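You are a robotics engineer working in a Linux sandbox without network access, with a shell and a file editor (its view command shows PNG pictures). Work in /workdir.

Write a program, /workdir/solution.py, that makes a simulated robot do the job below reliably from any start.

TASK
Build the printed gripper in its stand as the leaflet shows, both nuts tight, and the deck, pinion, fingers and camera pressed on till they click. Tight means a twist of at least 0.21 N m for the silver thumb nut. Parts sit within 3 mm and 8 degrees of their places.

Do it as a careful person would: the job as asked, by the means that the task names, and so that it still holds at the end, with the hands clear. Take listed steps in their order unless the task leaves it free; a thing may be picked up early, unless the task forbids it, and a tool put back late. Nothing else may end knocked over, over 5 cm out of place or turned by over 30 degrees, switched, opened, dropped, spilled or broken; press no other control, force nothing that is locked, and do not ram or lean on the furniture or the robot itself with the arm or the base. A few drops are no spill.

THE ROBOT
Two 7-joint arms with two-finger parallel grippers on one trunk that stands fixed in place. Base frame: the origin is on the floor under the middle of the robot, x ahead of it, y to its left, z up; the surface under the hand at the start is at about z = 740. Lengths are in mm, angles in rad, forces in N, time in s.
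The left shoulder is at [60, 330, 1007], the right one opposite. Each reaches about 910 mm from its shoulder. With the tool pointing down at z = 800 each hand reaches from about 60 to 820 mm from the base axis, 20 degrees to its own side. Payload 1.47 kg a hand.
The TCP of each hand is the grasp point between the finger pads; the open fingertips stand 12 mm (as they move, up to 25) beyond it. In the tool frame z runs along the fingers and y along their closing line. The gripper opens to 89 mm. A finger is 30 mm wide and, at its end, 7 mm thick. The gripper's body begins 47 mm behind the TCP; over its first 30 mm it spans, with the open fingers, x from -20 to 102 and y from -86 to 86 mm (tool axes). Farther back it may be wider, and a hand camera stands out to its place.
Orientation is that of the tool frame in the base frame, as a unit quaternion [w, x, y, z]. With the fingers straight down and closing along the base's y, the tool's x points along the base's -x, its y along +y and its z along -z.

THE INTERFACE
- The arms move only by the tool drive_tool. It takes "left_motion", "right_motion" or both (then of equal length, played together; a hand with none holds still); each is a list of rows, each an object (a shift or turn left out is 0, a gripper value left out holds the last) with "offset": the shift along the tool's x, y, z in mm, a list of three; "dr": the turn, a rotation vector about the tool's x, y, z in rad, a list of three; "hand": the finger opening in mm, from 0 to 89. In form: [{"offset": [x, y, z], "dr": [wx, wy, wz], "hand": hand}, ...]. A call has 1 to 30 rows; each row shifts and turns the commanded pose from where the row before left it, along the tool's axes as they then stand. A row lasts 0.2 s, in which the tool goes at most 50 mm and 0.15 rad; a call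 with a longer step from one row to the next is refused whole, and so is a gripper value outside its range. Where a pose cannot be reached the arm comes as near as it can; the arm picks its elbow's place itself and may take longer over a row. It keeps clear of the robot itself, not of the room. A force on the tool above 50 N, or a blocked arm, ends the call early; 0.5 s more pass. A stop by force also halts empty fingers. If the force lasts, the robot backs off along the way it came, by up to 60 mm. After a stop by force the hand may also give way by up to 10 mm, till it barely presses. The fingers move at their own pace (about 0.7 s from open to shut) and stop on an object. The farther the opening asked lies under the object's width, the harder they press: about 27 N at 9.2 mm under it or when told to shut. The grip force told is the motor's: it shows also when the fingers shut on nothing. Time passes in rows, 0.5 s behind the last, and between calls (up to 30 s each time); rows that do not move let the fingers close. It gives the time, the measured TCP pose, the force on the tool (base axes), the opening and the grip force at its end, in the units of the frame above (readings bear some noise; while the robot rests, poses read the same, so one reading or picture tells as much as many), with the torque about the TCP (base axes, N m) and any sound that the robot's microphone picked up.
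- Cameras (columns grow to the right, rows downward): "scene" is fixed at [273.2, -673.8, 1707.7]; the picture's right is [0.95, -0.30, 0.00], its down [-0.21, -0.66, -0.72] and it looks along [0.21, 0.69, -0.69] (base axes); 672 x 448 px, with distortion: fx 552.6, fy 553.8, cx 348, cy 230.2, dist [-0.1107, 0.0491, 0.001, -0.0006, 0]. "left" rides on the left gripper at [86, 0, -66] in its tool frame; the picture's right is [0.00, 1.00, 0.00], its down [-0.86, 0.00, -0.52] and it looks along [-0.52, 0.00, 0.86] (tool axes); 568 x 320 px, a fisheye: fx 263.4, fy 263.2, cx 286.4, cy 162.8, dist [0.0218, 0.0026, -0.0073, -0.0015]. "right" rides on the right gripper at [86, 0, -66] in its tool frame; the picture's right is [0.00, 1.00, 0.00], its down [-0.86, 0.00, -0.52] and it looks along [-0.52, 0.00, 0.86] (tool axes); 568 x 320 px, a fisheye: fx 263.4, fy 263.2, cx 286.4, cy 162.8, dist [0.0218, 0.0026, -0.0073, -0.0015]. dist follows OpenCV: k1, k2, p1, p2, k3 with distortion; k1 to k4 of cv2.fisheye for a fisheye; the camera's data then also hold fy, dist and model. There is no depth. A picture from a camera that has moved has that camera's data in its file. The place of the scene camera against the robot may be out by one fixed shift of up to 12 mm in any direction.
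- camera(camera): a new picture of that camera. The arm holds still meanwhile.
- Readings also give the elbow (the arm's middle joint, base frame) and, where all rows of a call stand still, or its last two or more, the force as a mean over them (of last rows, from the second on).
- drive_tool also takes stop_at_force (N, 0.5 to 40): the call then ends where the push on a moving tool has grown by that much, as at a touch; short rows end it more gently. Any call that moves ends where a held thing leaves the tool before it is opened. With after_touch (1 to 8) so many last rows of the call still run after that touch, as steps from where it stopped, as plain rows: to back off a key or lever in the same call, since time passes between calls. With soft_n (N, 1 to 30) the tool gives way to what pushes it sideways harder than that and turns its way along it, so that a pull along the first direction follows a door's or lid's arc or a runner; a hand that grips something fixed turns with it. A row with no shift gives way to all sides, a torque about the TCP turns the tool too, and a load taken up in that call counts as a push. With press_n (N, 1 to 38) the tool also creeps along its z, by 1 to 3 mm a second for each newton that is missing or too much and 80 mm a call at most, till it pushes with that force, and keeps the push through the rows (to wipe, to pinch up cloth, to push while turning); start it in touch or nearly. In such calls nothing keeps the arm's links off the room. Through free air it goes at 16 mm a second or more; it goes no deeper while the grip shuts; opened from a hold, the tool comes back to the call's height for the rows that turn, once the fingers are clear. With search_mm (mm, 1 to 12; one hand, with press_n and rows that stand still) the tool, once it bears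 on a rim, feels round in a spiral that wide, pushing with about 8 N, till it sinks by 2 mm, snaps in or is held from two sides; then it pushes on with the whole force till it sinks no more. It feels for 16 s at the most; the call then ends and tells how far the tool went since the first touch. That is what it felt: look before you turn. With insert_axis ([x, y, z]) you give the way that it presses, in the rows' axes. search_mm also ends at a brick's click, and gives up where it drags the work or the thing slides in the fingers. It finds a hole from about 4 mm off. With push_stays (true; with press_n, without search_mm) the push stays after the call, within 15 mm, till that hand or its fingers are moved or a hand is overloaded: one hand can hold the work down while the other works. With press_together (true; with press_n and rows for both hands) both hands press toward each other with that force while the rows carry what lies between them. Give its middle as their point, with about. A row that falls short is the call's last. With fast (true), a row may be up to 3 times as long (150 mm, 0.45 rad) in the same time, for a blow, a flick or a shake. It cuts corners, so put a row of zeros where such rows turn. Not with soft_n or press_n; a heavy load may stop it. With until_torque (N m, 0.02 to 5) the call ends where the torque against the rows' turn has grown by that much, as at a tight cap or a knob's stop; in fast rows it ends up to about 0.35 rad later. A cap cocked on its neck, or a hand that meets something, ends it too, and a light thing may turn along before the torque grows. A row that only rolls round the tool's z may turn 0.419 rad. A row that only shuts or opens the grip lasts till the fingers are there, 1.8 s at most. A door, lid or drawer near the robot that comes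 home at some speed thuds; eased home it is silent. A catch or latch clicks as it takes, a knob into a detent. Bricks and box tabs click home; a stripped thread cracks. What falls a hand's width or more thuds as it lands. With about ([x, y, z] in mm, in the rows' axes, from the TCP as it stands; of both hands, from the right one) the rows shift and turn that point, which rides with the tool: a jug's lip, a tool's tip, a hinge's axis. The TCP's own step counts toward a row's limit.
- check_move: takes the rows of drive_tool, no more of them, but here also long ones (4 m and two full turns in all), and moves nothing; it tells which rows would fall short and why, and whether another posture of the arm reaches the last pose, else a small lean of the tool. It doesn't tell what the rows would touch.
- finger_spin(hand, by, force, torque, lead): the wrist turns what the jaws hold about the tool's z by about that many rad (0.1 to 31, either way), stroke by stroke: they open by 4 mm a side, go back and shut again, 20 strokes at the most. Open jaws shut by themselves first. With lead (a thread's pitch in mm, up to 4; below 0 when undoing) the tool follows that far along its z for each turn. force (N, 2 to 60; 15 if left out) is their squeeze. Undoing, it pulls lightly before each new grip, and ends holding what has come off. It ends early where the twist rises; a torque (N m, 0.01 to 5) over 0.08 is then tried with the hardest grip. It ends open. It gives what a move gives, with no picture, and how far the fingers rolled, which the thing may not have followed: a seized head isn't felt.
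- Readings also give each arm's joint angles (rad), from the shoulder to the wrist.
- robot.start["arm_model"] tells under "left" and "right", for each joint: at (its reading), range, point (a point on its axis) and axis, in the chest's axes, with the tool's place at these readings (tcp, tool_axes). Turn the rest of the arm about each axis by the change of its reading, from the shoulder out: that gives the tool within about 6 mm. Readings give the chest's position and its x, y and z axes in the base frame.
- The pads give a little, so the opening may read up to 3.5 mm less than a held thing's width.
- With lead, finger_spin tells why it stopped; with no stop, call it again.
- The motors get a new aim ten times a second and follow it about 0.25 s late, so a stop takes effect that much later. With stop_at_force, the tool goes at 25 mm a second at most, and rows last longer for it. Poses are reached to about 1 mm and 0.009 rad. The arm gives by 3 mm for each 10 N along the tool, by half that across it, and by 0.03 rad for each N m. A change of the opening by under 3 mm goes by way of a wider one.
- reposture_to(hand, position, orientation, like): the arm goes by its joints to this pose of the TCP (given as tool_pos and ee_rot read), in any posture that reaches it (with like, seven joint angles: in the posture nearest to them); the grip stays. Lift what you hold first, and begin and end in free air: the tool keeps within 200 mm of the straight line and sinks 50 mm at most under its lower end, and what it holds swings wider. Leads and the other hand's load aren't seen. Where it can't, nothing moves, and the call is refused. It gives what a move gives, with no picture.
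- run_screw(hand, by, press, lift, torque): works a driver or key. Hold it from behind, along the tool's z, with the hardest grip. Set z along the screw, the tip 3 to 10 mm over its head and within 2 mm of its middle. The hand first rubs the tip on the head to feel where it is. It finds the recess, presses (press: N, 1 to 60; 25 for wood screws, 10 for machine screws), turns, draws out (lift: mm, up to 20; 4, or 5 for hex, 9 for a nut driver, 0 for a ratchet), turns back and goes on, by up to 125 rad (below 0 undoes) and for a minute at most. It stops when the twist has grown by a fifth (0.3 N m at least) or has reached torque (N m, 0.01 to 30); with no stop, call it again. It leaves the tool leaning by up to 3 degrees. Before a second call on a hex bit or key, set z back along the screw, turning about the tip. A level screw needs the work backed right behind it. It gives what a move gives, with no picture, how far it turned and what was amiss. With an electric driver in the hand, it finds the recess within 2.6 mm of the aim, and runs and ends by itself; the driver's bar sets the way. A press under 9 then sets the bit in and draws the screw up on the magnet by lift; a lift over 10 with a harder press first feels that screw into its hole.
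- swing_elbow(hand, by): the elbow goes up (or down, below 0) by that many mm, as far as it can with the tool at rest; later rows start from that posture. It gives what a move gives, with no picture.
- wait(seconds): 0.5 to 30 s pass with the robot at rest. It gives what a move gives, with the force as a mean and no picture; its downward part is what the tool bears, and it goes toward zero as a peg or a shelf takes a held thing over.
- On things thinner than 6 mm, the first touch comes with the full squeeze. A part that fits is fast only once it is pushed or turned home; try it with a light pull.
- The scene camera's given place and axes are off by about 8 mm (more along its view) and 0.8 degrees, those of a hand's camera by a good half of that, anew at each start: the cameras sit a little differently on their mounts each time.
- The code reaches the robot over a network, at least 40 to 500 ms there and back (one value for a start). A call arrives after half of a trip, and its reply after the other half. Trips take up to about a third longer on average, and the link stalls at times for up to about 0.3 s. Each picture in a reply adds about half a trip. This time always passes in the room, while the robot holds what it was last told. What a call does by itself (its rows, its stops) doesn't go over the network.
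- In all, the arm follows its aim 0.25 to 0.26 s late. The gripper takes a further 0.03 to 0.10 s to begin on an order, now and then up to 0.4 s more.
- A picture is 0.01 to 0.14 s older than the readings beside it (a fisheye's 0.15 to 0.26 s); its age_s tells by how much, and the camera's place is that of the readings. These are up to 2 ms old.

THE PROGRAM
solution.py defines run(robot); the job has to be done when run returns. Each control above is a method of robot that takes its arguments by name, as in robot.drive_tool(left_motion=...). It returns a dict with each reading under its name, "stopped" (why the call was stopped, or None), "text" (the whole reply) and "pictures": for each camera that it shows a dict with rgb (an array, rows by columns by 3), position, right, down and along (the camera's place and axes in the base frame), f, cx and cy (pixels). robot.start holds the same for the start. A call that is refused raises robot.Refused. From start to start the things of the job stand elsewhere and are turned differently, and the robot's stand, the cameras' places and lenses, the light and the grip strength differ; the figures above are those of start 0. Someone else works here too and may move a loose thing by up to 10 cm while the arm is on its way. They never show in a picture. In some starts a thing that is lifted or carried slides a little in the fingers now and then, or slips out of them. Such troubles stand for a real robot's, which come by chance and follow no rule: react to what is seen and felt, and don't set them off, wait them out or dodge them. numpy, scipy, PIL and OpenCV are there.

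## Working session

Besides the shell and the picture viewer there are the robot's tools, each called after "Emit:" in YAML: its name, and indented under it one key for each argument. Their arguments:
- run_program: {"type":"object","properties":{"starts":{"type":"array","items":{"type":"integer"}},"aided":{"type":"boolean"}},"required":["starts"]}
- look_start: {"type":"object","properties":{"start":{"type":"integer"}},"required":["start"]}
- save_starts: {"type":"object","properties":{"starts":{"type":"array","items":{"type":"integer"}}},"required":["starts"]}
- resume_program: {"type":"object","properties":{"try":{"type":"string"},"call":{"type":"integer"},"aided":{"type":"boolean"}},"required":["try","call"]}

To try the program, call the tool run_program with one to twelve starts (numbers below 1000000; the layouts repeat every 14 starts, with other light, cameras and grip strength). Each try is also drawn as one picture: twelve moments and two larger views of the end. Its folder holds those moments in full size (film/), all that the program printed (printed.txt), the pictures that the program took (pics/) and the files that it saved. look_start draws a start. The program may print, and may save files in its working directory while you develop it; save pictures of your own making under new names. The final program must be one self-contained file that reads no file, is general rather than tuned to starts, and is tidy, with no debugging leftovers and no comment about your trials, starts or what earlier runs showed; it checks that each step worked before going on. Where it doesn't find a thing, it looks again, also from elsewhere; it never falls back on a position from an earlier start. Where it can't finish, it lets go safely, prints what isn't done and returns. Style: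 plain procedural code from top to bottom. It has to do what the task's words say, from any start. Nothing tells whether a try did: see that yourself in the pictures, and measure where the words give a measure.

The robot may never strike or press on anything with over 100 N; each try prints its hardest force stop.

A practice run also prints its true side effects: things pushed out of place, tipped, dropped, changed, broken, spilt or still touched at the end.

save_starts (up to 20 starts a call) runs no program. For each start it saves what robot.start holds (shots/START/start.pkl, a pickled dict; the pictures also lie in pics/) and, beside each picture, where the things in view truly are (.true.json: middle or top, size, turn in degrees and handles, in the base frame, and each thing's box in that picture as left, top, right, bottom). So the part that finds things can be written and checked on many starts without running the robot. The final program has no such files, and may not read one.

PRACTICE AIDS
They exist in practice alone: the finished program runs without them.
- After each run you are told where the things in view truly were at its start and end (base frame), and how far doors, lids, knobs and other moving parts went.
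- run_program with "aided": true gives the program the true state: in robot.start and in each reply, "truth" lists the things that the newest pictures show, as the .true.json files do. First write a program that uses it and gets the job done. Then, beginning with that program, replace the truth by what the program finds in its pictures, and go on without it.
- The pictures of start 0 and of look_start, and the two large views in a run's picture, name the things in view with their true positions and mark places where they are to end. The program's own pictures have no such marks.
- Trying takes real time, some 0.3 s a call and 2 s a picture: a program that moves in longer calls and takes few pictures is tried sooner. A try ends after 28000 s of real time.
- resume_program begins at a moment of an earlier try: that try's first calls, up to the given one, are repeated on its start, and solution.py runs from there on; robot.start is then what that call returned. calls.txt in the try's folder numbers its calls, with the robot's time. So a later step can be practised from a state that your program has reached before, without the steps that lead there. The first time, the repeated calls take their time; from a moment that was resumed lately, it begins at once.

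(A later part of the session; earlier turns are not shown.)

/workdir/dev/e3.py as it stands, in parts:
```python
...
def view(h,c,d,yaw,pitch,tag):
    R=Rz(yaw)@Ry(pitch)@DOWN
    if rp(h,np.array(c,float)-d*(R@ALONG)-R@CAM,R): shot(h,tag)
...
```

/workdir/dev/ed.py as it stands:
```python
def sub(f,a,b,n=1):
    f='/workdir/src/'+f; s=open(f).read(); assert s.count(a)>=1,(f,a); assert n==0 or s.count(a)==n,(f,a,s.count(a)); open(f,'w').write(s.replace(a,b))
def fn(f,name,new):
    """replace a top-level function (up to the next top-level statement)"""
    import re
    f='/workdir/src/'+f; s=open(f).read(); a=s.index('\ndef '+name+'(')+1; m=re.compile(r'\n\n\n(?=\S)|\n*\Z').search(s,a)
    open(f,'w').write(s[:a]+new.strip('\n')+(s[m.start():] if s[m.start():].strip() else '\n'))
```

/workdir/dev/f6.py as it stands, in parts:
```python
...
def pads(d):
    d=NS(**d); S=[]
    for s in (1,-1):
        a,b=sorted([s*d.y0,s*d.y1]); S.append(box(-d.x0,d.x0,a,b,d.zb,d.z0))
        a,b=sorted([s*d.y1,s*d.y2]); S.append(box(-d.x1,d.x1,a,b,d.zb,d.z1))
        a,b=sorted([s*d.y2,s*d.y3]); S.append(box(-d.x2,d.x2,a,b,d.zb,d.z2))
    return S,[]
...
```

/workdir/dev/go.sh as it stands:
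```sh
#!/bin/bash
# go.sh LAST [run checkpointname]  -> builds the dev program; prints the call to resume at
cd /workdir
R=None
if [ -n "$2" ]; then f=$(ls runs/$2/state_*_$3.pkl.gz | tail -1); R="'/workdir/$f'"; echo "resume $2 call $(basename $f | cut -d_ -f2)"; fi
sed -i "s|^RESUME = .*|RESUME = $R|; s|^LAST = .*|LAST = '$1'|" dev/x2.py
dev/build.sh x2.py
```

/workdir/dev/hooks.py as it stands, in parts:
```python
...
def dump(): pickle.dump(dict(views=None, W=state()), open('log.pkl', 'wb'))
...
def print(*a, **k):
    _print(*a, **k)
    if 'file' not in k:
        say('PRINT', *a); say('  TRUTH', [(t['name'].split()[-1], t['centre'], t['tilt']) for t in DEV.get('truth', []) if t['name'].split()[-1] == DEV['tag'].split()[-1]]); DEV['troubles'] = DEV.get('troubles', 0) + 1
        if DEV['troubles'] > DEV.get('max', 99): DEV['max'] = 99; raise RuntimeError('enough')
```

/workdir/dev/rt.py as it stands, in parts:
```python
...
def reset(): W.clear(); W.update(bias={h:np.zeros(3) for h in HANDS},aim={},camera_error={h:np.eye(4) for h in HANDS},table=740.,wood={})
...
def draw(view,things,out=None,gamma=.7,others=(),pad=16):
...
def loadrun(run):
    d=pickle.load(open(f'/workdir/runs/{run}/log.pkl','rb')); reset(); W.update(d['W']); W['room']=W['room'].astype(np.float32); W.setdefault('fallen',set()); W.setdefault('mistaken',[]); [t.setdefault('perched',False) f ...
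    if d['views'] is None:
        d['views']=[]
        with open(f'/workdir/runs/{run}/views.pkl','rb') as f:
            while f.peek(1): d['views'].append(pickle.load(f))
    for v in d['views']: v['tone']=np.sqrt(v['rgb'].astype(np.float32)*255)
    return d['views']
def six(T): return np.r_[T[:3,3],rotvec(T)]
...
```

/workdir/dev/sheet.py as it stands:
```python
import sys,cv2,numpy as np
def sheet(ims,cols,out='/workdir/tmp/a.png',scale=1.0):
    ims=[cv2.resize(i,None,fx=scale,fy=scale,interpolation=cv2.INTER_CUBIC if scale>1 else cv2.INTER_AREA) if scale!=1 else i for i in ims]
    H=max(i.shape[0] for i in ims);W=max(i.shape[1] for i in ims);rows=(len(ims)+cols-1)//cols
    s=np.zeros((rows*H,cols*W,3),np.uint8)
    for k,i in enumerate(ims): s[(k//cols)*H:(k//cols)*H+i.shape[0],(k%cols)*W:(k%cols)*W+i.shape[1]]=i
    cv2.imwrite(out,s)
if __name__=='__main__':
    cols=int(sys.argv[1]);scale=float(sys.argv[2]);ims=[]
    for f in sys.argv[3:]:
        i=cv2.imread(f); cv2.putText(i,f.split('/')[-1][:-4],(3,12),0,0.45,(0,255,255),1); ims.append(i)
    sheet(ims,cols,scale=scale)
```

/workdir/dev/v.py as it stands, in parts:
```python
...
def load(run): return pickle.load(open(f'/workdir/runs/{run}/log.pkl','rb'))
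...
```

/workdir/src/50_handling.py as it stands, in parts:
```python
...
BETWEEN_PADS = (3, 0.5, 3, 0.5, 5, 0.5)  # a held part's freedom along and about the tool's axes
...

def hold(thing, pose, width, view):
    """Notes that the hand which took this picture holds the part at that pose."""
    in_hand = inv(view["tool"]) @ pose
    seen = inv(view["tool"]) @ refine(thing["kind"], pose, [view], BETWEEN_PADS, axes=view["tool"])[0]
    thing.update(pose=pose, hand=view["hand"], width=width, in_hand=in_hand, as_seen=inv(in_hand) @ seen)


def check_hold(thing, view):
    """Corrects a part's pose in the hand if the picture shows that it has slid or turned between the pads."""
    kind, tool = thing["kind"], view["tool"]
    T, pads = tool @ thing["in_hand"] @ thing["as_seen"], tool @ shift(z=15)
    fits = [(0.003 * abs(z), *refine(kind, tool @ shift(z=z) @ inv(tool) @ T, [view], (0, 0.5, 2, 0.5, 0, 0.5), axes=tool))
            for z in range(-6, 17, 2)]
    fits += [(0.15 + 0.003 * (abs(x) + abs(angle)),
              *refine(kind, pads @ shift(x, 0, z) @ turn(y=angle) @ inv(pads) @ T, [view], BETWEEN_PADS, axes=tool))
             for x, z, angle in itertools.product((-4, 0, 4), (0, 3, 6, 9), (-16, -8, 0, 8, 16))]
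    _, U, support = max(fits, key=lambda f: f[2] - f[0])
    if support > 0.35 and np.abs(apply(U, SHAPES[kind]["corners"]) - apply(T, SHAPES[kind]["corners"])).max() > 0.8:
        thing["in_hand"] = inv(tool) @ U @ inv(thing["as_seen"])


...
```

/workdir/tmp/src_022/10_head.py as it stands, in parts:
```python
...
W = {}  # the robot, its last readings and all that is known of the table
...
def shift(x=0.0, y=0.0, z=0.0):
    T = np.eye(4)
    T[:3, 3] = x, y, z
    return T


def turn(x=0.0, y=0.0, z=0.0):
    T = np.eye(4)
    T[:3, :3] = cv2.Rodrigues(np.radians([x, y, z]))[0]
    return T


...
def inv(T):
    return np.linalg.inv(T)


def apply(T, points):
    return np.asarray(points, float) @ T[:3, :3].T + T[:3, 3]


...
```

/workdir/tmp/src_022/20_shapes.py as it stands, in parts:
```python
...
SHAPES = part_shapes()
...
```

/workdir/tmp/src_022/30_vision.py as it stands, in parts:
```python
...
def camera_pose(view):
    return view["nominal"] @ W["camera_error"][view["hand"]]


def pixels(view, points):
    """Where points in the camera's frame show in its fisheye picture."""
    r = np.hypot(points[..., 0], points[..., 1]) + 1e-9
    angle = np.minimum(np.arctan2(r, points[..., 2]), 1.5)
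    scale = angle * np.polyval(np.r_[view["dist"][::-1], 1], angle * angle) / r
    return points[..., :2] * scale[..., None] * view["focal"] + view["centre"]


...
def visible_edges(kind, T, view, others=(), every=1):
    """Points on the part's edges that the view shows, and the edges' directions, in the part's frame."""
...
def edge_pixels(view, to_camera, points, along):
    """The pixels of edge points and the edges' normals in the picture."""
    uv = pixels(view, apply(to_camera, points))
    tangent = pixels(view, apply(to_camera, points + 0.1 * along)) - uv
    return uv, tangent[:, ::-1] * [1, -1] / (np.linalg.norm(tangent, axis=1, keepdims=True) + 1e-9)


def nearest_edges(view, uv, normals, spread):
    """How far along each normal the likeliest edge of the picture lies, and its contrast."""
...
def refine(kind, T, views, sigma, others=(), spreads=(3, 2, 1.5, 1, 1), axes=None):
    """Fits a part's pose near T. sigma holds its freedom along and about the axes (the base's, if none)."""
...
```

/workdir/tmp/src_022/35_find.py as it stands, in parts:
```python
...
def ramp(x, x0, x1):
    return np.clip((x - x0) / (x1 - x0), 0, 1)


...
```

```bash
cd /workdir/dev; cat > m8.py <<'E'
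"""collect (hold view, check view) pairs and the fits of both families"""
from rt import *
import rt,sys
def families(kind,T,view):
    tool=view['tool']; pads=tool@shift(z=15)
    f1=[(0.003*abs(z),*refine(kind,tool@shift(z=z)@inv(tool)@T,[view],(0,0.5,2,0.5,0,0.5),axes=tool)) for z in range(-6,17,2)]
    f2=[(0.003*(abs(x)+abs(a)),*refine(kind,pads@shift(x,0,z)@turn(y=a)@inv(pads)@T,[view],BETWEEN_PADS,axes=tool)) for x,z,a in itertools.product((-4,0,4),(0,3,6,9),(-16,-8,0,8,16))]
    return f1,f2
out=[]
for run in sys.argv[2:]:
    V=loadrun(run)
    for j in range(1,len(V)):
        v,h=V[j],V[j-1]
        th=[t for t in v['things'] if t['hand']==v['hand']]
        if not th or h['hand']!=v['hand'] or any(t['hand']==v['hand'] for t in h['things']): continue
        th=th[0]; strip=lambda v:{k:v[k] for k in('hand','nominal','tool','opening','rgb','focal','centre','dist','tag')}
        out.append(dict(run=run,j=j,kind=th['kind'],in_hand=th['in_hand'],as_seen=th['as_seen'],hold=strip(h),check=strip(v),err=dict(W['camera_error']),truth=v['truth']))
pickle.dump(out,open(sys.argv[1],'wb')); print(len(out))
E
python3 m8.py ../tmp/pairsA.pkl 022_start{14,15,16,17,18,19,24} 021_start{9,12,13}; python3 m8.py ../tmp/pairsB.pkl 023_start{21,22,23,25,26,27,28,29} 021_start{7,3}
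cat > m9.py <<'E'
from rt import *
import sys
P=pickle.load(open('../tmp/pairsA.pkl','rb'))+pickle.load(open('../tmp/pairsB.pkl','rb')); reset()
ims=[]
for a in sys.argv[1:]:
    r,j=a.split(':'); p=[p for p in P if p['run'].endswith(r) and p['j']==int(j)][0]; W['camera_error']=p['err']
    for k in('hold','check'):
        v=p[k]; ims.append(draw(v,[(p['kind'],v['tool']@p['in_hand']@p['as_seen'])],330))
    print(a,six(p['in_hand']@p['as_seen']@inv(p['in_hand'])).round(1))
sheet(ims,4,'/workdir/tmp/o.png')
E
python3 m9.py 023_start25:100 023_start23:84 022_start16:85 021_start12:133 023_start26:71 022_start24:45
```

```text
231
215
023_start25:100 [-0.3 -0.   0.4  0.1 -0.2  0. ]
023_start23:84 [ 0.3  0.  -0.5  0.1  0.7 -0.1]
022_start16:85 [ 0.2  0.  -0.2  0.1  1.3 -0. ]
021_start12:133 [-1.3  0.1  1.3  0.1  0.6  0. ]
023_start26:71 [ 0.1  0.   0.1  0.  -0.   0. ]
022_start24:45 [ 0.9 -0.  -0.7  0.  -1.1  0.1]
```

View /workdir/tmp/o.png

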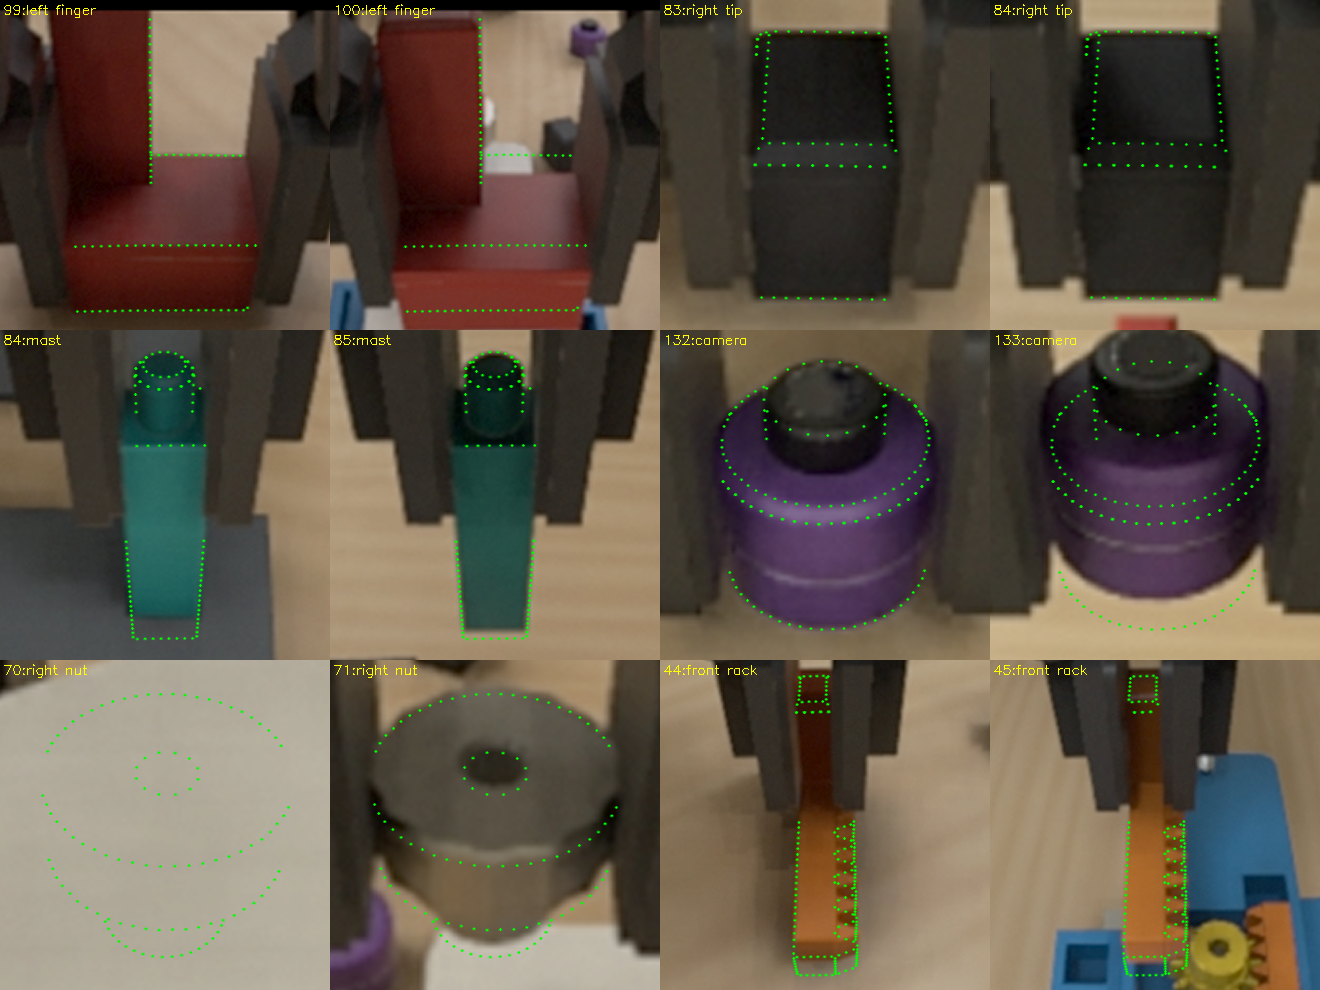

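```bash
cd /workdir/dev; cat > n1.py <<'E'
from rt import *
import sys
P=pickle.load(open(sys.argv[1],'rb')); reset()
for p in P:
    W['camera_error']=p['err']; kind=p['kind']; view=p['check']; view['tone']=np.sqrt(view['rgb'].astype(np.float32)*255)
    tool=view['tool']; pads=tool@shift(z=15); T=tool@p['in_hand']@p['as_seen']
    f1=[(0.003*abs(z),*refine(kind,tool@shift(z=z)@inv(tool)@T,[view],(0,0.5,2,0.5,0,0.5),axes=tool)) for z in range(-6,17,2)]
    f2=[(0.003*(abs(x)+abs(a)),*refine(kind,pads@shift(x,0,z)@turn(y=a)@inv(pads)@T,[view],BETWEEN_PADS,axes=tool)) for x,z,a in itertools.product((-4,0,4),(-4,0,3,6,9),(-16,-8,0,8,16))]
    p['f1'],p['f2'],p['T']=f1,f2,T; del view['tone']; view.pop('fingers',None)
pickle.dump(P,open(sys.argv[1],'wb'))
E
time (python3 n1.py ../tmp/pairsA.pkl & python3 n1.py ../tmp/pairsB.pkl; wait)
cat > n2.py <<'E'
from rt import *
import sys
P=pickle.load(open('../tmp/pairsA.pkl','rb'))+pickle.load(open('../tmp/pairsB.pkl','rb')); reset()
for p in P:
    W['camera_error']=p['err']; kind=p['kind']; view=p['check']; T=p['T']; tool=view['tool']; view['tone']=np.sqrt(view['rgb'].astype(np.float32)*255)
    pts,al=visible_edges(kind,T,view); C=inv(camera_pose(view)); uv,n=edge_pixels(view,C@T,pts,al)
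    s0=refine(kind,T,[view],(.3,.3,.3,.3,.3,.3),spreads=(1,1),axes=tool)[1]
    def d(U): 
        s=np.abs(np.sum((pixels(view,apply(C@U,pts))-uv)*n,1)); D=inv(tool@shift(z=15))@U@inv(T)@tool@shift(z=15); return six(D)[[0,2,4]].round(1),np.percentile(s,[50,80]).round(1)
    a=max(p['f1'],key=lambda f:f[2]-f[0]); b=max(p['f2'],key=lambda f:f[2]-f[0]); w=b if b[2]-b[0]-.15>a[2]-a[0] else a
    if w[2]>.35 and np.abs(apply(w[1],SHAPES[kind]['corners'])-apply(T,SHAPES[kind]['corners'])).max()>.8:
        print(p['run'][1:3]+p['run'][9:],p['j'],kind,'s0 %.2f | %.2f'%(s0,a[2]),*d(a[1]),'| %.2f'%b[2],*d(b[1]),'B' if w is b else 'A')
E
python3 n2.py | sed -E 's/ +/ /g'
```

```text
2214 99 mast s0 0.51 | 0.53 [-0. 0.1 -0. ] [0.2 0.5] | 0.78 [-3.4 2.3 -0.5] [0.4 0.8] B
2216 85 mast s0 0.69 | 0.70 [-0. 0.3 -0. ] [0.1 0.5] | 0.87 [-1.3 1. -1.4] [0.5 0.6] B
2217 56 nut s0 0.39 | 0.52 [-0. -1.3 -0. ] [2.1 2.7] | 0.73 [-0.7 0.1 -2.8] [1.2 1.8] B
2217 89 mast s0 0.56 | 0.73 [-0. -1.4 -0. ] [1.4 2.9] | 0.84 [-1.3 -0.8 -2.2] [1.8 2.9] A
2218 66 finger s0 0.60 | 0.61 [-0. 0.1 -0. ] [0.1 0.2] | 0.79 [-0.2 0.1 2.3] [0.1 1.5] B
2218 81 tip s0 0.49 | 0.58 [ 0. -2. -0.] [3.5 3.8] | 0.79 [-4.5 2.2 -1. ] [2.2 3.6] B
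2219 68 rack s0 0.55 | 0.66 [-0. 2.2 -0. ] [3. 4.3] | 0.77 [-0.7 3.1 1.5] [4.1 4.9] A
2219 92 tip s0 0.62 | 0.73 [-0. -0.5 -0. ] [0.9 0.9] | 0.94 [-0.7 0.4 2. ] [0.7 1.2] B
2224 34 pinion s0 0.51 | 0.53 [ 0. -1.4 0. ] [1.5 2.1] | 0.66 [-4.2 3.1 4.1] [0.9 1.9] A
2224 45 rack s0 0.45 | 0.59 [ 0. -4.5 0. ] [0.7 5.6] | 0.74 [-2.4 -1. 1.6] [0.4 6.2] B
219 23 case s0 0.41 | 0.63 [-0. 4.6 -0. ] [3.7 5.5] | 0.68 [-0.2 5.5 -1.3] [4.1 5.4] A
219 184 tip s0 0.47 | 0.85 [ 0. -1.1 0. ] [1.7 1.7] | 0.91 [ 0.1 -1.2 -1. ] [1.5 1.7] A
219 206 mast s0 0.60 | 0.60 [-0. -0.1 0. ] [0.1 0.2] | 0.83 [-3.9 2.5 -0.3] [0.3 0.7] B
2112 37 case s0 0.42 | 0.70 [0. 2.6 0. ] [2. 3.3] | 0.70 [ 0.1 2.6 -0.1] [2. 3.3] A
2112 67 rack s0 0.68 | 0.73 [ 0. 0.2 -0. ] [0.3 0.4] | 0.95 [ 1.4 -1. -1.3] [0.3 0.9] B
2112 133 camera s0 0.27 | 0.75 [ 0. -5.6 -0. ] [7.2 9.2] | 0.69 [-0.3 -5.1 -0.5] [7.1 8.8] A
2113 63 finger s0 0.74 | 0.73 [-0. 0.4 0. ] [0.6 0.7] | 0.92 [ 0.9 -0.7 1.8] [0.5 0.8] B
2321 84 tip s0 0.46 | 0.57 [ 0. -0.9 0. ] [1.7 1.7] | 0.83 [-1.1 0.7 2.8] [0.4 1.7] B
2322 21 cover s0 0.20 | 0.38 [-0. -1.5 0. ] [1.9 2.9] | 0.46 [-2.7 2.5 -2.5] [1.5 2.2] A
2322 49 pinion s0 0.49 | 0.69 [-0. -2.1 0. ] [1.4 2.6] | 0.67 [-2.2 0.1 -0.3] [1.8 2.9] A
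2322 99 finger s0 0.63 | 0.64 [-0. 0.2 -0. ] [0.4 0.5] | 0.79 [-0.2 1. 2.5] [0.5 1.2] B
2323 43 pinion s0 0.55 | 0.63 [0. 0.9 0. ] [0.8 1.1] | 0.62 [-0.9 0.8 2.5] [0.2 0.6] A
2323 84 tip s0 0.55 | 0.57 [ 0. 0.6 -0. ] [1. 1.1] | 0.73 [-2.9 3.7 -0. ] [1.3 1.7] B
2325 55 deck s0 0.46 | 0.52 [ 0. 1.7 -0. ] [1. 2.4] | 0.76 [-0.5 -0.1 2.1] [0.9 2. ] B
2325 100 finger s0 0.28 | 0.57 [-0. 6.6 -0. ] [ 8.3 10.4] | 0.84 [ 3.5 2.3 -1.3] [ 8.5 10.4] B
2325 119 board s0 0.30 | 0.65 [-0. 2.6 -0. ] [2.6 4.2] | 0.69 [ 0.1 2.5 -0.3] [2.4 4.3] A
2326 21 pinion s0 0.53 | 0.57 [-0. -2. -0.] [2. 2.7] | 0.68 [-5.3 4.3 3.5] [1.3 2.6] A
2326 71 nut s0 0.28 | 0.52 [ 0. -2.4 -0. ] [3.1 3.7] | 0.69 [-1.9 0.9 -2.6] [1.3 1.8] B
2326 77 nut s0 0.36 | 0.57 [ 0. -0.9 0. ] [1.2 1.5] | 0.68 [-1.4 0.4 -1.7] [1.3 1.9] A
2326 104 board s0 0.38 | 0.49 [-0. 0.5 -0. ] [0.7 0.8] | 0.73 [-0.9 0.3 5.4] [0.7 1.8] B
2327 89 finger s0 0.21 | 0.84 [ 0. -1.3 -0. ] [2.5 3.3] | 0.86 [-0.7 0.7 -7.4] [3.1 3.5] A
2328 201 nut s0 0.40 | 0.65 [-0. -1.5 0. ] [1.8 2.3] | 0.76 [-0.9 -0.1 -2.9] [1. 1.9] A
2328 209 tip s0 0.61 | 0.69 [-0. -0.4 -0. ] [0.6 0.6] | 0.93 [-0.7 0.4 2.2] [0.4 1.3] B
2328 223 mast s0 0.68 | 0.78 [ 0. -1.4 -0. ] [1. 3.1] | 0.81 [-0.4 -1. 0.4] [0.9 3. ] A
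2329 174 tip s0 0.49 | 0.51 [0. 0.1 0. ] [0.2 0.2] | 0.82 [-3.1 2.4 5.2] [1. 3.] B
217 52 pinion s0 0.51 | 0.53 [0. 0.9 0. ] [0.8 1.3] | 0.54 [-0.8 1.1 0.7] [0.3 0.4] A
217 161 finger s0 0.14 | 0.22 [-0. 2.4 0. ] [3.7 4.3] | 0.48 [-2.7 2. 17.3] [ 6.1 35.3] B
213 78 pinion s0 0.38 | 0.42 [ 0. -6.3 -0. ] [7.5 9.8] | 0.57 [-3.2 4.7 -6.8] [1.2 2.1] A
real	5m14.766s
user	9m50.208s
sys	0m2.226s
```

```bash
cd /workdir/dev; cat > n3.py <<'E'
from rt import *
import sys
P=pickle.load(open('../tmp/pairsA.pkl','rb'))+pickle.load(open('../tmp/pairsB.pkl','rb')); reset()
def stayed(kind,T,before,view):
    points,along=visible_edges(kind,T,view); uv,n=edge_pixels(view,inv(camera_pose(view))@T,points,along)
    (a,ca),(b,cb)=(nearest_edges(v,uv,n,1.5) for v in (before,view))
    w=ramp(ca,3,10)*n[:,1]**2
    return np.sum(w*(np.abs(a-b)<0.7)*(cb>3))/(w.sum()+1)
R=[]
for p in P:
    W['camera_error']=p['err']; kind=p['kind']; view=p['check']; T=p['T']; tool=view['tool']
    for v in (view,p['hold']): v['tone']=np.sqrt(v['rgb'].astype(np.float32)*255)
    s=stayed(kind,T,p['hold'],view)
    def d(U): return six(inv(tool@shift(z=15))@U@inv(T)@tool@shift(z=15))[[0,2,4]].round(1)
    a=max(p['f1'],key=lambda f:f[2]-f[0]); b=max(p['f2'],key=lambda f:f[2]-f[0]); w=b if b[2]-b[0]-.15>a[2]-a[0] else a
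    slid=w[2]>.35 and np.abs(apply(w[1],SHAPES[kind]['corners'])-apply(T,SHAPES[kind]['corners'])).max()>.8
    R.append(s)
    if slid or s<0.4: print('%.2f'%s,p['run'][1:3]+p['run'][9:],p['j'],kind,d(w[1]),'SLID' if slid else '')
    for v in (view,p['hold']): del v['tone']
print(np.percentile(R,[5,10,25,50,75]))
E
python3 n3.py | sort -n | sed -E 's/ +/ /g' | pr -2 -t -w 130
```

```text
0.00 2326 71 nut [-1.9 0.9 -2.6] SLID				 0.36 217 52 pinion [0. 0.9 0. ] SLID
0.00 2326 77 nut [ 0. -0.9 0. ] SLID				 0.37 2326 104 board [-0.9 0.3 5.4] SLID
[0.4 0.54 0.67 0.77 0.85]					 0.39 2219 99 tip [0. 0.7 0. ]
0.06 219 184 tip [ 0. -1.1 0. ] SLID				 0.46 2322 99 finger [-0.2 1. 2.5] SLID
0.06 2328 201 nut [-0. -1.5 0. ] SLID				 0.48 219 206 mast [-3.9 2.5 -0.3] SLID
0.10 2325 100 finger [ 3.5 2.3 -1.3] SLID			 0.51 2328 209 tip [-0.7 0.4 2.2] SLID
0.10 2327 89 finger [ 0. -1.3 -0. ] SLID			 0.52 2218 66 finger [-0.2 0.1 2.3] SLID
0.14 2325 119 board [-0. 2.6 -0. ] SLID				 0.53 2216 85 mast [-1.3 1. -1.4] SLID
0.17 2112 84 nut [-0. 0.2 -0. ]					 0.57 2218 81 tip [-4.5 2.2 -1. ] SLID
0.20 2113 63 finger [ 0.9 -0.7 1.8] SLID			 0.60 2219 92 tip [-0.7 0.4 2. ] SLID
0.21 2112 133 camera [ 0. -5.6 -0. ] SLID			 0.60 2323 84 tip [-2.9 3.7 -0. ] SLID
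0.21 2217 56 nut [-0.7 0.1 -2.8] SLID				 0.62 2214 99 mast [-3.4 2.3 -0.5] SLID
0.22 2112 37 case [0. 2.6 0. ] SLID				 0.62 2326 21 pinion [-0. -2. -0.] SLID
0.24 2325 55 deck [-0.5 -0.1 2.1] SLID				 0.62 2329 174 tip [-3.1 2.4 5.2] SLID
0.25 217 161 finger [-2.7 2. 17.3] SLID				 0.65 2112 67 rack [ 1.4 -1. -1.3] SLID
0.25 219 31 deck [ 0. 0.7 -0. ]					 0.65 2217 89 mast [-0. -1.4 -0. ] SLID
0.26 2322 21 cover [-0. -1.5 0. ] SLID				 0.67 2323 43 pinion [0. 0.9 0. ] SLID
0.27 219 23 case [-0. 4.6 -0. ] SLID				 0.67 2328 223 mast [ 0. -1.4 -0. ] SLID
0.30 213 78 pinion [ 0. -6.3 -0. ] SLID				 0.69 2224 34 pinion [ 0. -1.4 0. ] SLID
0.32 2322 49 pinion [-0. -2.1 0. ] SLID				 0.69 2321 84 tip [-1.1 0.7 2.8] SLID
0.35 2224 45 rack [-2.4 -1. 1.6] SLID				 0.77 2219 68 rack [-0. 2.2 -0. ] SLID
```

```bash
cd /workdir/dev; python3 - <<'E'
from ed import *
fn('50_handling.py','hold','''
def hold(thing, pose, width, view):
    """Notes that the hand which took this picture holds the part at that pose, and where its edges show."""
    seen, _ = refine(thing["kind"], pose, [view], BETWEEN_PADS, axes=view["tool"])
    uv, normals = edge_pixels(view, inv(camera_pose(view)) @ seen, *visible_edges(thing["kind"], seen, view))
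    thing.update(pose=pose, hand=view["hand"], width=width, in_hand=inv(view["tool"]) @ pose, as_seen=inv(pose) @ seen,
                 outline=(uv, normals, *nearest_edges(view, uv, normals, 1.5)))


def has_slid(thing, view):
    """Whether most of the held part's edges have moved in the picture since it was taken."""
    uv, normals, before, contrast = thing["outline"]
    now, strength = nearest_edges(view, uv, normals, 1.5)
    weight = ramp(contrast, 3, 10) * normals[:, 1] ** 2
    return weight @ ((np.abs(now - before) > 0.7) | (strength < 3)) > 0.55 * (weight.sum() + 1)
''')
sub('50_handling.py','''    kind, tool = thing["kind"], view["tool"]
    T, pads''','''    if not has_slid(thing, view):
        return
    kind, tool = thing["kind"], view["tool"]
    T, pads''')
sub('50_handling.py','itertools.product((-4, 0, 4), (0, 3, 6, 9), (-16','itertools.product((-4, 0, 4), (-4, 0, 4, 8), (-16')
E
cat > n4.py <<'E'
from rt import *
import sys
P=pickle.load(open('../tmp/pairsA.pkl','rb'))+pickle.load(open('../tmp/pairsB.pkl','rb')); reset()
for p in P:
    W['camera_error']=p['err']; kind=p['kind']; view=p['check']; h=p['hold']
    for v in (view,h): v['tone']=np.sqrt(v['rgb'].astype(np.float32)*255)
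    th=dict(kind=kind); hold(th,h['tool']@p['in_hand'],20,h); b=th['in_hand']; check_hold(th,view)
    if has_slid(th,view): print(p['run'][1:3]+p['run'][9:],p['j'],kind,six(shift(z=-15)@th['in_hand']@inv(b)@shift(z=15)).round(1))
    for v in (view,h): del v['tone']
E
python3 n4.py; ./lg.sh 023_start26 "right nut" 170 | grep -v is_caught | head -40;  ./lg.sh 023_start26 "board" 170 | grep -v is_caught | head -30
```

```text
2217 56 nut [-0.7 -0.7  0.1  0.1 -2.8  0. ]
2219 99 tip [ 0.  0.  0. -0. -0.  0.]
2224 45 rack [-2.4 -0.2 -1.  -0.1  1.6  0.2]
219 23 case [-0.  -0.   4.6  0.3  0.  -0.1]
219 31 deck [ 0. -0.  0.  0.  0. -0.]
219 184 tip [ 0.  -0.  -1.1  0.  -0.  -0. ]
219 247 camera [-0. -0.  0. -0.  0. -0.]
2112 37 case [ 0.  -0.2  2.6  0.1  0.   0.3]
2112 84 nut [-0. -0. -0. -0.  0. -0.]
2112 133 camera [ 0.  -0.  -5.6  0.  -0.   0. ]
2113 63 finger [ 0.9  0.  -0.7  0.   1.8 -0. ]
2322 21 cover [-0.  -0.7 -1.5  0.3 -0.  -0.1]
2322 49 pinion [-0.   0.  -2.1 -0.  -0.   0.1]
2325 55 deck [-0.5  0.   0.   0.1  2.  -0. ]
2325 100 finger [ 3.1 -0.1  2.7  0.1 -0.9 -0.1]
2325 119 board [-0.   0.   2.6  0.  -0.  -0. ]
2326 104 board [-0.9 -0.2  0.3 -0.   5.4  0.1]
2327 89 finger [ 0.  -1.2 -1.3 -0.4  0.   0.5]
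2328 201 nut [-0.  -0.1 -1.5 -0.   0.  -0. ]
217 52 pinion [ 0.  -0.2  0.9  0.  -0.   0. ]
217 161 finger [-0.  0.  0. -0.  0. -0.]
213 78 pinion [ 0.  -0.3 -6.3  0.1  0.  -0. ]
[296] ===== right nut
[301] inspect nut 0.6 [539. 231.] lean 0 moved 0.1
[311] SLID nut [-1.9 0 0.9 0 -2.6 0 ]
[311] line_up [ 0.6 -0.2 0 ]
[314] drive l n=17 {sf: 5} [608.3, 64.6, 852.3] F [-0.3, -0.2, 1.6] M [-0.02, -0.01, 0.0] w 27.4 18.0 row 14: TOUCH stops so far=1
[314] off [ 0.9 -1.1 4. ]
[316] off [-0.1 -0.2 9.6]
[319] drive l n=17 {sf: 5} [608.4, 64.3, 852.1] F [-0.8, 0.2, 1.9] M [0.01, 0.03, -0.04] w 27.4 18.3 row 14: TOUCH stops so far=1
[319] off [ 1. -1.5 3.8]
[321] off [ 0.2 -1.4 9.1]
[324] drive l n=17 {sf: 5} [608.7, 63.8, 852.0] F [0.2, -0.2, 2.0] M [-0.02, 0.04, -0.05] w 27.4 18.7 row 13: TOUCH stops so far=1
[324] off [ 1. -1.8 3.8]
[326] off [ 0.9 -0.2 9.5]
[329] drive l n=17 {sf: 5} [609.3, 64.7, 852.2] F [-1.9, 0.0, 2.0] M [0.0, 0.06, -0.01] w 27.4 17.9 row 13: TOUCH stops so far=1
[329] off [ 1.6 -0.9 4. ]
[331] off [1.9 0.3 9.4]
[335] line_up [ 0.9 0 0.3]
[338] drive l n=17 {sf: 5} [608.7, 65.3, 852.2] F [-0.1, 0.7, 0.3] M [-0.02, 0.01, 0.03] w 27.4 17.9 row 14: TOUCH stops so far=1
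[338] off [ 0.8 -0.8 4.3]
[340] off [0.3 0.5 8.6]
[343] drive l n=17 {sf: 5} [608.8, 65.2, 852.0] F [-0.2, -0.5, 1.8] M [-0.02, 0.0, -0.01] w 27.4 17.8 row 14: TOUCH stops so far=1
[343] off [ 0.9 -0.9 4.1]
[345] off [0.6 0.7 9. ]
[348] drive l n=17 {sf: 5} [609.2, 64.9, 852.2] F [-0.2, -1.0, 1.1] M [0.0, -0.01, -0.01] w 27.4 17.8 row 12: TOUCH stops so far=1
[348] off [ 1.3 -1.2 4.3]
[350] off [0.9 0.4 9.8]
[353] drive l n=17 {sf: 5} [609.2, 66.4, 853.1] F [-0.9, 0.3, 1.1] M [0.01, 0.04, 0.0] w 27.4 17.8 row 12: TOUCH stops so far=1
[353] off [1.4 0.3 5.2]
[355] off [1.5 0.1 9.7]
[359] line_up [ 0.8 0 0.1]
[362] drive l n=17 {sf: 5} [607.0, 66.1, 852.4] F [-1.6, 0.6, 0.2] M [0.01, 0.05, -0.02] w 27.4 17.5 row 12: TOUCH stops so far=1
[362] off [-0.7 0.3 4.3]
[364] off [ 0.2 0.1 10.6]
[367] drive l n=17 {sf: 5} [607.8, 65.7, 852.9] F [-1.3, -0.5, 0.8] M [0.02, 0.01, -0.02] w 27.4 17.6 row 12: TOUCH stops so far=1
[367] off [ 0.1 -0.1 4.8]
[369] finge l n=0 {'by': 31, 'force': 15, 'torque': 0.3, 'lead': 1.0} [603.4, 67.1, 851.1] F [-0.6, 0.4, -0.2] M [0.0, -0.01, -0.01] w 42.0 0.1 stops so far=1 | fingers r
[370] finge l n=0 {'by': 31, 'force': 15, 'torque': 0.3, 'lead': 1.0} [603.7, 67.1, 848.6] F [-0.9, -0.8, -0.6] M [0.02, 0.0, 0.01] w 42.0 0.1 stops so far=1 | fingers ro
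[371] finge l n=0 {'by': 31, 'force': 15, 'torque': 0.3, 'lead': 1.0} [602.3, 66.4, 847.1] F [0.5, 0.6, -0.4] M [0.02, 0.02, 0.01] w 42.0 0.0 the twist at the wrist rose 
[372] tighten True
[375] seen_at [-0.5 0.1 0 ] 0.34
[522] ===== board
[527] inspect board 0.73 [ 520 -126.] lean 90 moved 1.4
[534] LOST reposture_to reposture_to was refused: it found no way there; nothing moved None [329.5, 288.6, 999.3] [522.0, -125.5, 834.1] 1265.5
[539] SLID board [-0.9 -0.2 0.3 0 5.4 0.1]
[555] line_up [ 0.1 -0.3 -0.6]
[558] drive l n=23 {sf: 5} [654.5, 138.6, 852.2] F [-1.7, -0.1, 1.2] M [0.0, 0.04, 0.03] w 35.6 19.9 row 11: TOUCH stops so far=1
[558] off [ 1.1 -0.7 11.6]
[559] drive l n=7 {'press_n': 10, 'soft_n': 2} [657.3, 138.9, 850.6] F [2.3, 0.2, 8.9] M [0.18, 0.02, -0.04] w 35.6 19.9 stops so far=1
[560] off [ 3.9 -0.6 10.2]
[562] off [ 4.4 -0.9 15.9]
[565] drive l n=23 {sf: 5} [653.9, 139.4, 852.0] F [0.5, -0.3, 2.2] M [-0.02, 0.01, -0.02] w 35.6 20.1 row 11: TOUCH stops so far=1
[565] off [ 0.9 0.1 11.3]
[566] drive l n=7 {'press_n': 10, 'soft_n': 2} [657.1, 139.4, 850.6] F [2.1, -0.4, 7.7] M [-0.05, -0.02, 0.0] w 35.6 19.9 stops so far=1
[567] off [ 3.8 0 10.3]
[569] off [ 4.6 -0.3 15.8]
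[572] drive l n=23 {sf: 5} [653.1, 139.2, 842.1] F [-1.7, 0.1, 1.4] M [0.0, 0.1, 0.0] w 35.6 20.4 row 21: TOUCH stops so far=1
[572] off [-0.4 -0.3 1.6]
[573] drive l n=7 {'press_n': 10, 'soft_n': 2} [655.5, 139.4, 840.8] F [0.6, 0.0, 9.3] M [0.11, 0.1, 0.02] w 35.6 19.9 stops so far=1
[574] off [ 1.9 -0.1 0.6]
[580] seen_at [ 0.2 0.6 -0.4] 0.68
[580] is_astray board False 4s 1 0.29 0.35 [ 5.2 9.7 -6.8 11.8 3.8 3.1]
[580] truth board [ 1.9 37.4 73.4] yaw -0.0 tilt 4 [793.0, 833.0]
[580] CHECKPOINT board cpu 167s 242 MB 05:14:11
[580] ===== mast
[580] plan_fetch mast 1s ('right', 'tilt', 0, 'w', 12, 'to', array([470., 0.]), 'lean', 0)
[585] inspect mast 0.65 [ 720 -101.] lean 0 moved 0.4
[596] drive r n=12 {sf: 3} [469.4, -0.5, 792.7] F [-0.3, -0.1, 0.0] M [0.01, -0.01, 0.02] w 12.1 20.9 row 10 (right hand): TOUCH stops so far=1
[603] inspect mast 0.75 [469. 1.] lean 0 moved 1.4
[612] line_up [ 0.2 0.2 -0.3]
[615] drive l n=23 {sf: 5} [560.8, 139.0, 864.9] F [-0.1, -0.3, -0.1] M [0.01, 0.0, 0.0] w 12.0 18.6 row 10: TOUCH stops so far=1
```

```bash
cd /workdir/dev; python3 - <<'E'
from ed import *
sub('50_handling.py','(-4, 0, 4, 8), (-16','(-3, 0, 3, 6, 9), (-16')
E
cd ..; dev/go.sh camera
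```

```text
2045 solution.py
```

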